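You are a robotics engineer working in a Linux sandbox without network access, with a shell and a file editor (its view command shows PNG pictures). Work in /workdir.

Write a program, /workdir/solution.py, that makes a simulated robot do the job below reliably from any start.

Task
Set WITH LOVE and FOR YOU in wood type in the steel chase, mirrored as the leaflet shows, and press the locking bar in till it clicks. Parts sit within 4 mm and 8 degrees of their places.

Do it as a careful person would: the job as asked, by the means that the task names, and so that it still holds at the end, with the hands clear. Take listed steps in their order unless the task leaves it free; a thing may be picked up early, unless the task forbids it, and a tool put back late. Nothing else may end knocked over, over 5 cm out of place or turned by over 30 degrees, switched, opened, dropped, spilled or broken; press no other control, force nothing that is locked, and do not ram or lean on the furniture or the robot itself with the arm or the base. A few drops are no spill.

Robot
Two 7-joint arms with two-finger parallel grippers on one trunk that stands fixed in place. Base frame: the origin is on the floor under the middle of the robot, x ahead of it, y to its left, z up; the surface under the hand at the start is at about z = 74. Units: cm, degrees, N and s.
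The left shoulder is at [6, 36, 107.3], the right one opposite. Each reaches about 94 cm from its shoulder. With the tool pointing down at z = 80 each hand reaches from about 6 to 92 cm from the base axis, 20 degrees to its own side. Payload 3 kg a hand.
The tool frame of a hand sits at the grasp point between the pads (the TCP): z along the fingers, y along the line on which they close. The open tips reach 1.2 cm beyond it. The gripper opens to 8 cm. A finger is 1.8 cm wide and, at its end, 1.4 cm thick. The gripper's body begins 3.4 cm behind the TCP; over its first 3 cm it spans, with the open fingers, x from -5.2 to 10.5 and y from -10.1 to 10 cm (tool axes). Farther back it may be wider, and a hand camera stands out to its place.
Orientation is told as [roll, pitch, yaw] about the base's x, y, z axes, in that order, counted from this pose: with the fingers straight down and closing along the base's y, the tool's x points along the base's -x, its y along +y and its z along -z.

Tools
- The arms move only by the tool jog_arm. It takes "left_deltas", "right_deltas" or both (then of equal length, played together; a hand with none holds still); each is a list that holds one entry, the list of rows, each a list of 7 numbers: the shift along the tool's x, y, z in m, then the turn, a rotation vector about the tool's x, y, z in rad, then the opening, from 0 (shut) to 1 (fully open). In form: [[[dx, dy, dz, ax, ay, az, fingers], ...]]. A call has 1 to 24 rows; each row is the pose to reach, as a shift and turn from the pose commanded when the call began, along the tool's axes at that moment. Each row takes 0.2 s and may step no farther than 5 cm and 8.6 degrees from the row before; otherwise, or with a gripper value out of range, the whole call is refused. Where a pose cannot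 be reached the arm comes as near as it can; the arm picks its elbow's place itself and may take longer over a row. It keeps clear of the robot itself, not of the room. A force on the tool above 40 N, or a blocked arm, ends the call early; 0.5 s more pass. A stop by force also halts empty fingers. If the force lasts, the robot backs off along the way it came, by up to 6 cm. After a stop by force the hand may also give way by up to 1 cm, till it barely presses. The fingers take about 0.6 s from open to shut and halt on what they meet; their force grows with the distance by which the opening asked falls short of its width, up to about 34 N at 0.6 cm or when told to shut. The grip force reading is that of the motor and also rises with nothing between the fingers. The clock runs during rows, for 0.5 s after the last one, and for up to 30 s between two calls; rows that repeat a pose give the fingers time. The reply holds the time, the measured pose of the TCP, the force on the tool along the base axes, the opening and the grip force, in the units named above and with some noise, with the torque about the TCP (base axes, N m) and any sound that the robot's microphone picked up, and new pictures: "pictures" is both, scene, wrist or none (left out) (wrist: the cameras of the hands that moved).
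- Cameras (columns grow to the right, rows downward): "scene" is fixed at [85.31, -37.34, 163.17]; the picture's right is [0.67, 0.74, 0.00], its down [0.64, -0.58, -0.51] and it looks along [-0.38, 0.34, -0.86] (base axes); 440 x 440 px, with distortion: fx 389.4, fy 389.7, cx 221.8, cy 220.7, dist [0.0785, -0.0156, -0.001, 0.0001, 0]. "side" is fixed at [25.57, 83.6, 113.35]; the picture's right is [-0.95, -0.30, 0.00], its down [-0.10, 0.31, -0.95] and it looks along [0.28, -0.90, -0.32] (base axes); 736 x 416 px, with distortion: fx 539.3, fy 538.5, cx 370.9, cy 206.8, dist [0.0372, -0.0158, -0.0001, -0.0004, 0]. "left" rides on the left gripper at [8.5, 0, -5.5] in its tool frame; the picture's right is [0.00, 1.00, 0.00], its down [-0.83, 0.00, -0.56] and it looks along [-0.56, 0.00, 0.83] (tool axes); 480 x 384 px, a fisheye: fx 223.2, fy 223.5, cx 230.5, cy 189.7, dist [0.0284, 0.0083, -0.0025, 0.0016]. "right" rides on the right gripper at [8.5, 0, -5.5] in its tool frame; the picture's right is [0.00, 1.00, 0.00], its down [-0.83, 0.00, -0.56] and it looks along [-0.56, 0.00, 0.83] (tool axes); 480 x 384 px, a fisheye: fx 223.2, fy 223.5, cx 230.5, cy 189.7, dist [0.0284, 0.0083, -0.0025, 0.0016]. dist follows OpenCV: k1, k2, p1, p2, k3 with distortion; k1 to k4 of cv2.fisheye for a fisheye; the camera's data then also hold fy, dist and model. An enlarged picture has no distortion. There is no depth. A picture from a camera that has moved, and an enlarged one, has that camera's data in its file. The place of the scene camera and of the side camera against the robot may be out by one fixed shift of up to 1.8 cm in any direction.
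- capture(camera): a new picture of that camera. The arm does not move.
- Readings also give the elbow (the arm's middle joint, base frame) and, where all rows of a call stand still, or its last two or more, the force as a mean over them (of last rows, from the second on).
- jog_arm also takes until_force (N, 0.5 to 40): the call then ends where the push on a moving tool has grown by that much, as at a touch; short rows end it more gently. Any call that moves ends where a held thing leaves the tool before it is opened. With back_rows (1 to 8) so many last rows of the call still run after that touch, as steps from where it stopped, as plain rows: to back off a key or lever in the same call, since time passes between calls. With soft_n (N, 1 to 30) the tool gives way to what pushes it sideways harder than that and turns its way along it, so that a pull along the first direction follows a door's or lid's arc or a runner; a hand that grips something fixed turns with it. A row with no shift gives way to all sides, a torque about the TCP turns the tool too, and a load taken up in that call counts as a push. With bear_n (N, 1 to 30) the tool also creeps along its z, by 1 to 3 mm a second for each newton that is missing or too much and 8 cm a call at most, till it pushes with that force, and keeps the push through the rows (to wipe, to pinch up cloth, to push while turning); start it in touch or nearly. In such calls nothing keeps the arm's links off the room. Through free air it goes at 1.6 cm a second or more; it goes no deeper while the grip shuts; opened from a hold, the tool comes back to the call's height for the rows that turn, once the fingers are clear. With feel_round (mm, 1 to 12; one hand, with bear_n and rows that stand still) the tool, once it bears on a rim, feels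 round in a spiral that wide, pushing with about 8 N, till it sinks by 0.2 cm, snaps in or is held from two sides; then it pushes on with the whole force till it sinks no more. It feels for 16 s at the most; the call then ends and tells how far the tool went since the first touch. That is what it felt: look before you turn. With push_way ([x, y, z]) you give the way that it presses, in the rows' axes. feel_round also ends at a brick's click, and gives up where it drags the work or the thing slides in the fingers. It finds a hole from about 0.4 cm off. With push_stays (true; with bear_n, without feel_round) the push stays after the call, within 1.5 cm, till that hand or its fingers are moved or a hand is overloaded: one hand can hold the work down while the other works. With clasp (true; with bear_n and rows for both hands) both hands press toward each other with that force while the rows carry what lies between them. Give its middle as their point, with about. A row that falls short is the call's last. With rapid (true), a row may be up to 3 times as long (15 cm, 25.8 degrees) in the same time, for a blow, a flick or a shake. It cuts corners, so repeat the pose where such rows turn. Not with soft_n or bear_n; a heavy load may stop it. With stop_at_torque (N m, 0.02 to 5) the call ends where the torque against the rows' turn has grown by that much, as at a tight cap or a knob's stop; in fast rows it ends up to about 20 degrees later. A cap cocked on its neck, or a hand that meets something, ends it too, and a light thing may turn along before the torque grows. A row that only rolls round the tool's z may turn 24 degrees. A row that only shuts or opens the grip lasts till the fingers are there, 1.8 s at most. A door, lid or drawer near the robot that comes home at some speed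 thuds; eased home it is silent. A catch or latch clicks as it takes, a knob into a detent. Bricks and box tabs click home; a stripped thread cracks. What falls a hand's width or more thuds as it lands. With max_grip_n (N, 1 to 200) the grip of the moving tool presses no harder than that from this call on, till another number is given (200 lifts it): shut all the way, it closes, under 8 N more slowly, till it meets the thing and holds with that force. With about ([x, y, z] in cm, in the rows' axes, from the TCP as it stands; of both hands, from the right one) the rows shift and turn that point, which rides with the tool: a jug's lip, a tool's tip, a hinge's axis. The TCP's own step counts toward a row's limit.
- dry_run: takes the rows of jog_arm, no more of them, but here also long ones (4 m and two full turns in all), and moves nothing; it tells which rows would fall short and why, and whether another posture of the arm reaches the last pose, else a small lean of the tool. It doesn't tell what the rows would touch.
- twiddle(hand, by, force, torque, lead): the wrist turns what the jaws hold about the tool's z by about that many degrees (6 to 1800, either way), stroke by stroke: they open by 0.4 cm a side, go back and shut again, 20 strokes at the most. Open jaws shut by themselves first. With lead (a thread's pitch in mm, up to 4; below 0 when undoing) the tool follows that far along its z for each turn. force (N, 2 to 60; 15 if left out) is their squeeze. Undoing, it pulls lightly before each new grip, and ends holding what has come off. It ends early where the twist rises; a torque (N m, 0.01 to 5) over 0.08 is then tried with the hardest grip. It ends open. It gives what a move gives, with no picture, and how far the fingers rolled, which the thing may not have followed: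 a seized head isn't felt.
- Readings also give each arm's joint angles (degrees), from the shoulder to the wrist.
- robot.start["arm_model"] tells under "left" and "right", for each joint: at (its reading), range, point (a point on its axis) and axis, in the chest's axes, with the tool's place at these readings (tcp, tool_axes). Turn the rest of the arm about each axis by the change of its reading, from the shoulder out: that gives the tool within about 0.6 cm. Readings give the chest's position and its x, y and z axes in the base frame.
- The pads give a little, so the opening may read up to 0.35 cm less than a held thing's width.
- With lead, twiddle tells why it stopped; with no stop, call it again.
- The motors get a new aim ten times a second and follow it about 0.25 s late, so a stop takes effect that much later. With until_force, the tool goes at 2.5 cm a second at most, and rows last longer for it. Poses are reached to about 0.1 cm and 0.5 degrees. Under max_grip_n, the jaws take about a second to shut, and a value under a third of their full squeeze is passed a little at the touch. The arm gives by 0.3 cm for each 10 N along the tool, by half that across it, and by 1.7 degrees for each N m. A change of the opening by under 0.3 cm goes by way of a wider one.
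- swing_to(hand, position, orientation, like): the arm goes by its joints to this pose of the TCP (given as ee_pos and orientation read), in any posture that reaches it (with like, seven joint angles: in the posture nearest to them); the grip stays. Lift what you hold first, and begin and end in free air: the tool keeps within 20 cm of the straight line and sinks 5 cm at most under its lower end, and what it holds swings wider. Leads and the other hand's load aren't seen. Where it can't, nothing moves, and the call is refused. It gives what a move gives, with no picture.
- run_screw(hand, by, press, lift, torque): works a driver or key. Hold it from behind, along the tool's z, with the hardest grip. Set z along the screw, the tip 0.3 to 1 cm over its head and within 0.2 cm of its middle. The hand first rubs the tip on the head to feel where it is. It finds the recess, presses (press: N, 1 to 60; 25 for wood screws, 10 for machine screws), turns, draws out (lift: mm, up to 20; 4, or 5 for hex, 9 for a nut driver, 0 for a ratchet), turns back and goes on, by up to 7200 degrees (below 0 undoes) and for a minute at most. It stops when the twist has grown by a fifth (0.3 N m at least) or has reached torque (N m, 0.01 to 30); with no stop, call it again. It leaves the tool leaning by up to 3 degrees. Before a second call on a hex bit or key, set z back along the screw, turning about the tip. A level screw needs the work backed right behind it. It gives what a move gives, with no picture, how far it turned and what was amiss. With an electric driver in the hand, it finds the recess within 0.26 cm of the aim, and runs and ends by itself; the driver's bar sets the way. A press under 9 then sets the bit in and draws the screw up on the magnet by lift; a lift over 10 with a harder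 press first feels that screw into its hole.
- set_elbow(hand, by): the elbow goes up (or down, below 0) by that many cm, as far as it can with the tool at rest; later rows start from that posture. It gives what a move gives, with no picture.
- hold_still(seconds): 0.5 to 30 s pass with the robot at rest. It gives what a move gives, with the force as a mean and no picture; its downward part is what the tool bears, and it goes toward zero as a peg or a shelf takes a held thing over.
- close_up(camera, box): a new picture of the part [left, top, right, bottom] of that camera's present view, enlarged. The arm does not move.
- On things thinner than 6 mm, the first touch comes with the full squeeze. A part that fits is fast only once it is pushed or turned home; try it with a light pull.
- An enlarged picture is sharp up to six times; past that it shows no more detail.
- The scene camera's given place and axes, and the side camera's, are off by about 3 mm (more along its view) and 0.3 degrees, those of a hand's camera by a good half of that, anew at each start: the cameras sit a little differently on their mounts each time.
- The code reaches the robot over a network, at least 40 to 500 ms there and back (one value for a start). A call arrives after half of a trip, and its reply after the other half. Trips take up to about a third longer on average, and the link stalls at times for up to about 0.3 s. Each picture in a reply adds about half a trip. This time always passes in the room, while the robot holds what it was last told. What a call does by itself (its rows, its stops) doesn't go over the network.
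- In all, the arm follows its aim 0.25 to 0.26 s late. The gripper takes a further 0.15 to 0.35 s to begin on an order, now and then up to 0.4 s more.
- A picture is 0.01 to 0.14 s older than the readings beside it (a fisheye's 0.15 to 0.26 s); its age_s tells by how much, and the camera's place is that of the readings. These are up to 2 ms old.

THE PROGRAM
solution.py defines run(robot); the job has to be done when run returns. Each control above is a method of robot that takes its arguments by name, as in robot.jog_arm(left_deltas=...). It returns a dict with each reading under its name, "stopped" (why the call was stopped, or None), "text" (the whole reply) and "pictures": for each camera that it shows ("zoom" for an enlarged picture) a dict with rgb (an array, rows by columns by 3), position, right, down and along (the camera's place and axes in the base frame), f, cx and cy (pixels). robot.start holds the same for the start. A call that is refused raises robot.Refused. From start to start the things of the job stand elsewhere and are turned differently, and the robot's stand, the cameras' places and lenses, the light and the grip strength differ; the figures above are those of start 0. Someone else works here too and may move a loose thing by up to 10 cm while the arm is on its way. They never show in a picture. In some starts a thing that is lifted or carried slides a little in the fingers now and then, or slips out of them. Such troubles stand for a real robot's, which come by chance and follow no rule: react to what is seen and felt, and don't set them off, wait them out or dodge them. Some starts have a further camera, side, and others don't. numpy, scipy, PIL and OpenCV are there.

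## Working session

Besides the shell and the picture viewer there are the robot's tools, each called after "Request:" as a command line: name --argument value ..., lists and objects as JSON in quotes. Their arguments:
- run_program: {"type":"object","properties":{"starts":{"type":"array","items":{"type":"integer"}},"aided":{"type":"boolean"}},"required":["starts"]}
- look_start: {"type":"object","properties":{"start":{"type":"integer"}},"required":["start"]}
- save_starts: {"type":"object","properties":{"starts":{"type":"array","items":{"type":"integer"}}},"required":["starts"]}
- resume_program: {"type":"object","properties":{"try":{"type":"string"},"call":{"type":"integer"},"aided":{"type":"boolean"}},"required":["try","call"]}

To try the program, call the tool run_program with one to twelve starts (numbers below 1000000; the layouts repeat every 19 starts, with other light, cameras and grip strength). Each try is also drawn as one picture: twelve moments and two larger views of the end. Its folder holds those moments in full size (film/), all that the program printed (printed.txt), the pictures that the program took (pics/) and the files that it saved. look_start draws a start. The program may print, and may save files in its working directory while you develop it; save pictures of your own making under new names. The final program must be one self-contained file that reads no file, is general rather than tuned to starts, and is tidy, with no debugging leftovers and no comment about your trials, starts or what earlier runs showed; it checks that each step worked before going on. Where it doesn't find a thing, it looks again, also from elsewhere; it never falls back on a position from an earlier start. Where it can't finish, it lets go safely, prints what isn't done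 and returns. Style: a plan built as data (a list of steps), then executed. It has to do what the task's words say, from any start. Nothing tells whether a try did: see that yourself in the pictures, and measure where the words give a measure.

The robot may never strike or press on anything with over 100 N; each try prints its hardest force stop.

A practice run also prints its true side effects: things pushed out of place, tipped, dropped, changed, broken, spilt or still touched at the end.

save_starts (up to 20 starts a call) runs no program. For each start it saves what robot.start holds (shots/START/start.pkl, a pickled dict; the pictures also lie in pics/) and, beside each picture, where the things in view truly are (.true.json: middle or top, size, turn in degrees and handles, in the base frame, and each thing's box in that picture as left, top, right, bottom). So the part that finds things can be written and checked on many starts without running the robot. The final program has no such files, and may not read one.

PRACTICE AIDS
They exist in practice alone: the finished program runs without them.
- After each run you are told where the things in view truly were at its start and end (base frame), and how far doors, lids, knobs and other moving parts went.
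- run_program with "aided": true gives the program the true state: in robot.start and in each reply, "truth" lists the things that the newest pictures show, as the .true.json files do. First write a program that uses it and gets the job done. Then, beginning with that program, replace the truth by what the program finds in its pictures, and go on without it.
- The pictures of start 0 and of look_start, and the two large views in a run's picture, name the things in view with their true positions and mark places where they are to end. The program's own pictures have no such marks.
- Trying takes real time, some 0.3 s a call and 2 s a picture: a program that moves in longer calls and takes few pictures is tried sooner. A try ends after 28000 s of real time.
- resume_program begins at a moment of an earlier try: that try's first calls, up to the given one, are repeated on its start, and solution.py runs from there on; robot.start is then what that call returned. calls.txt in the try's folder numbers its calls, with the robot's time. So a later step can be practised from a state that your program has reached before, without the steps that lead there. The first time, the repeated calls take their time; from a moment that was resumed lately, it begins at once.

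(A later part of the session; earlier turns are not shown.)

```bash
cd /workdir && cmp solution.py w/bak/final_041.py && echo identical && python3 -m py_compile solution.py && echo compiles && wc -l solution.py && grep -nE "open\(|pickle|\.load\(|imread|truth|imwrite|\.save\(" solution.py; ls -dt */ | head; ls -dt */*/ | head -16
```

```text
identical
compiles
2346 solution.py
__pycache__/
runs/
w/
src/
shots/
pics/
start0/
runs/041_start449/
runs/041_start439/
runs/041_start445/
runs/041_start432/
runs/041_start447/
runs/041_start456/
runs/041_start433/
runs/041_start429/
runs/041_start438/
runs/041_start434/
runs/041_start431/
runs/041_start440/
w/bak/
runs/040_start428/
runs/039_start428/
runs/038_start428/
```

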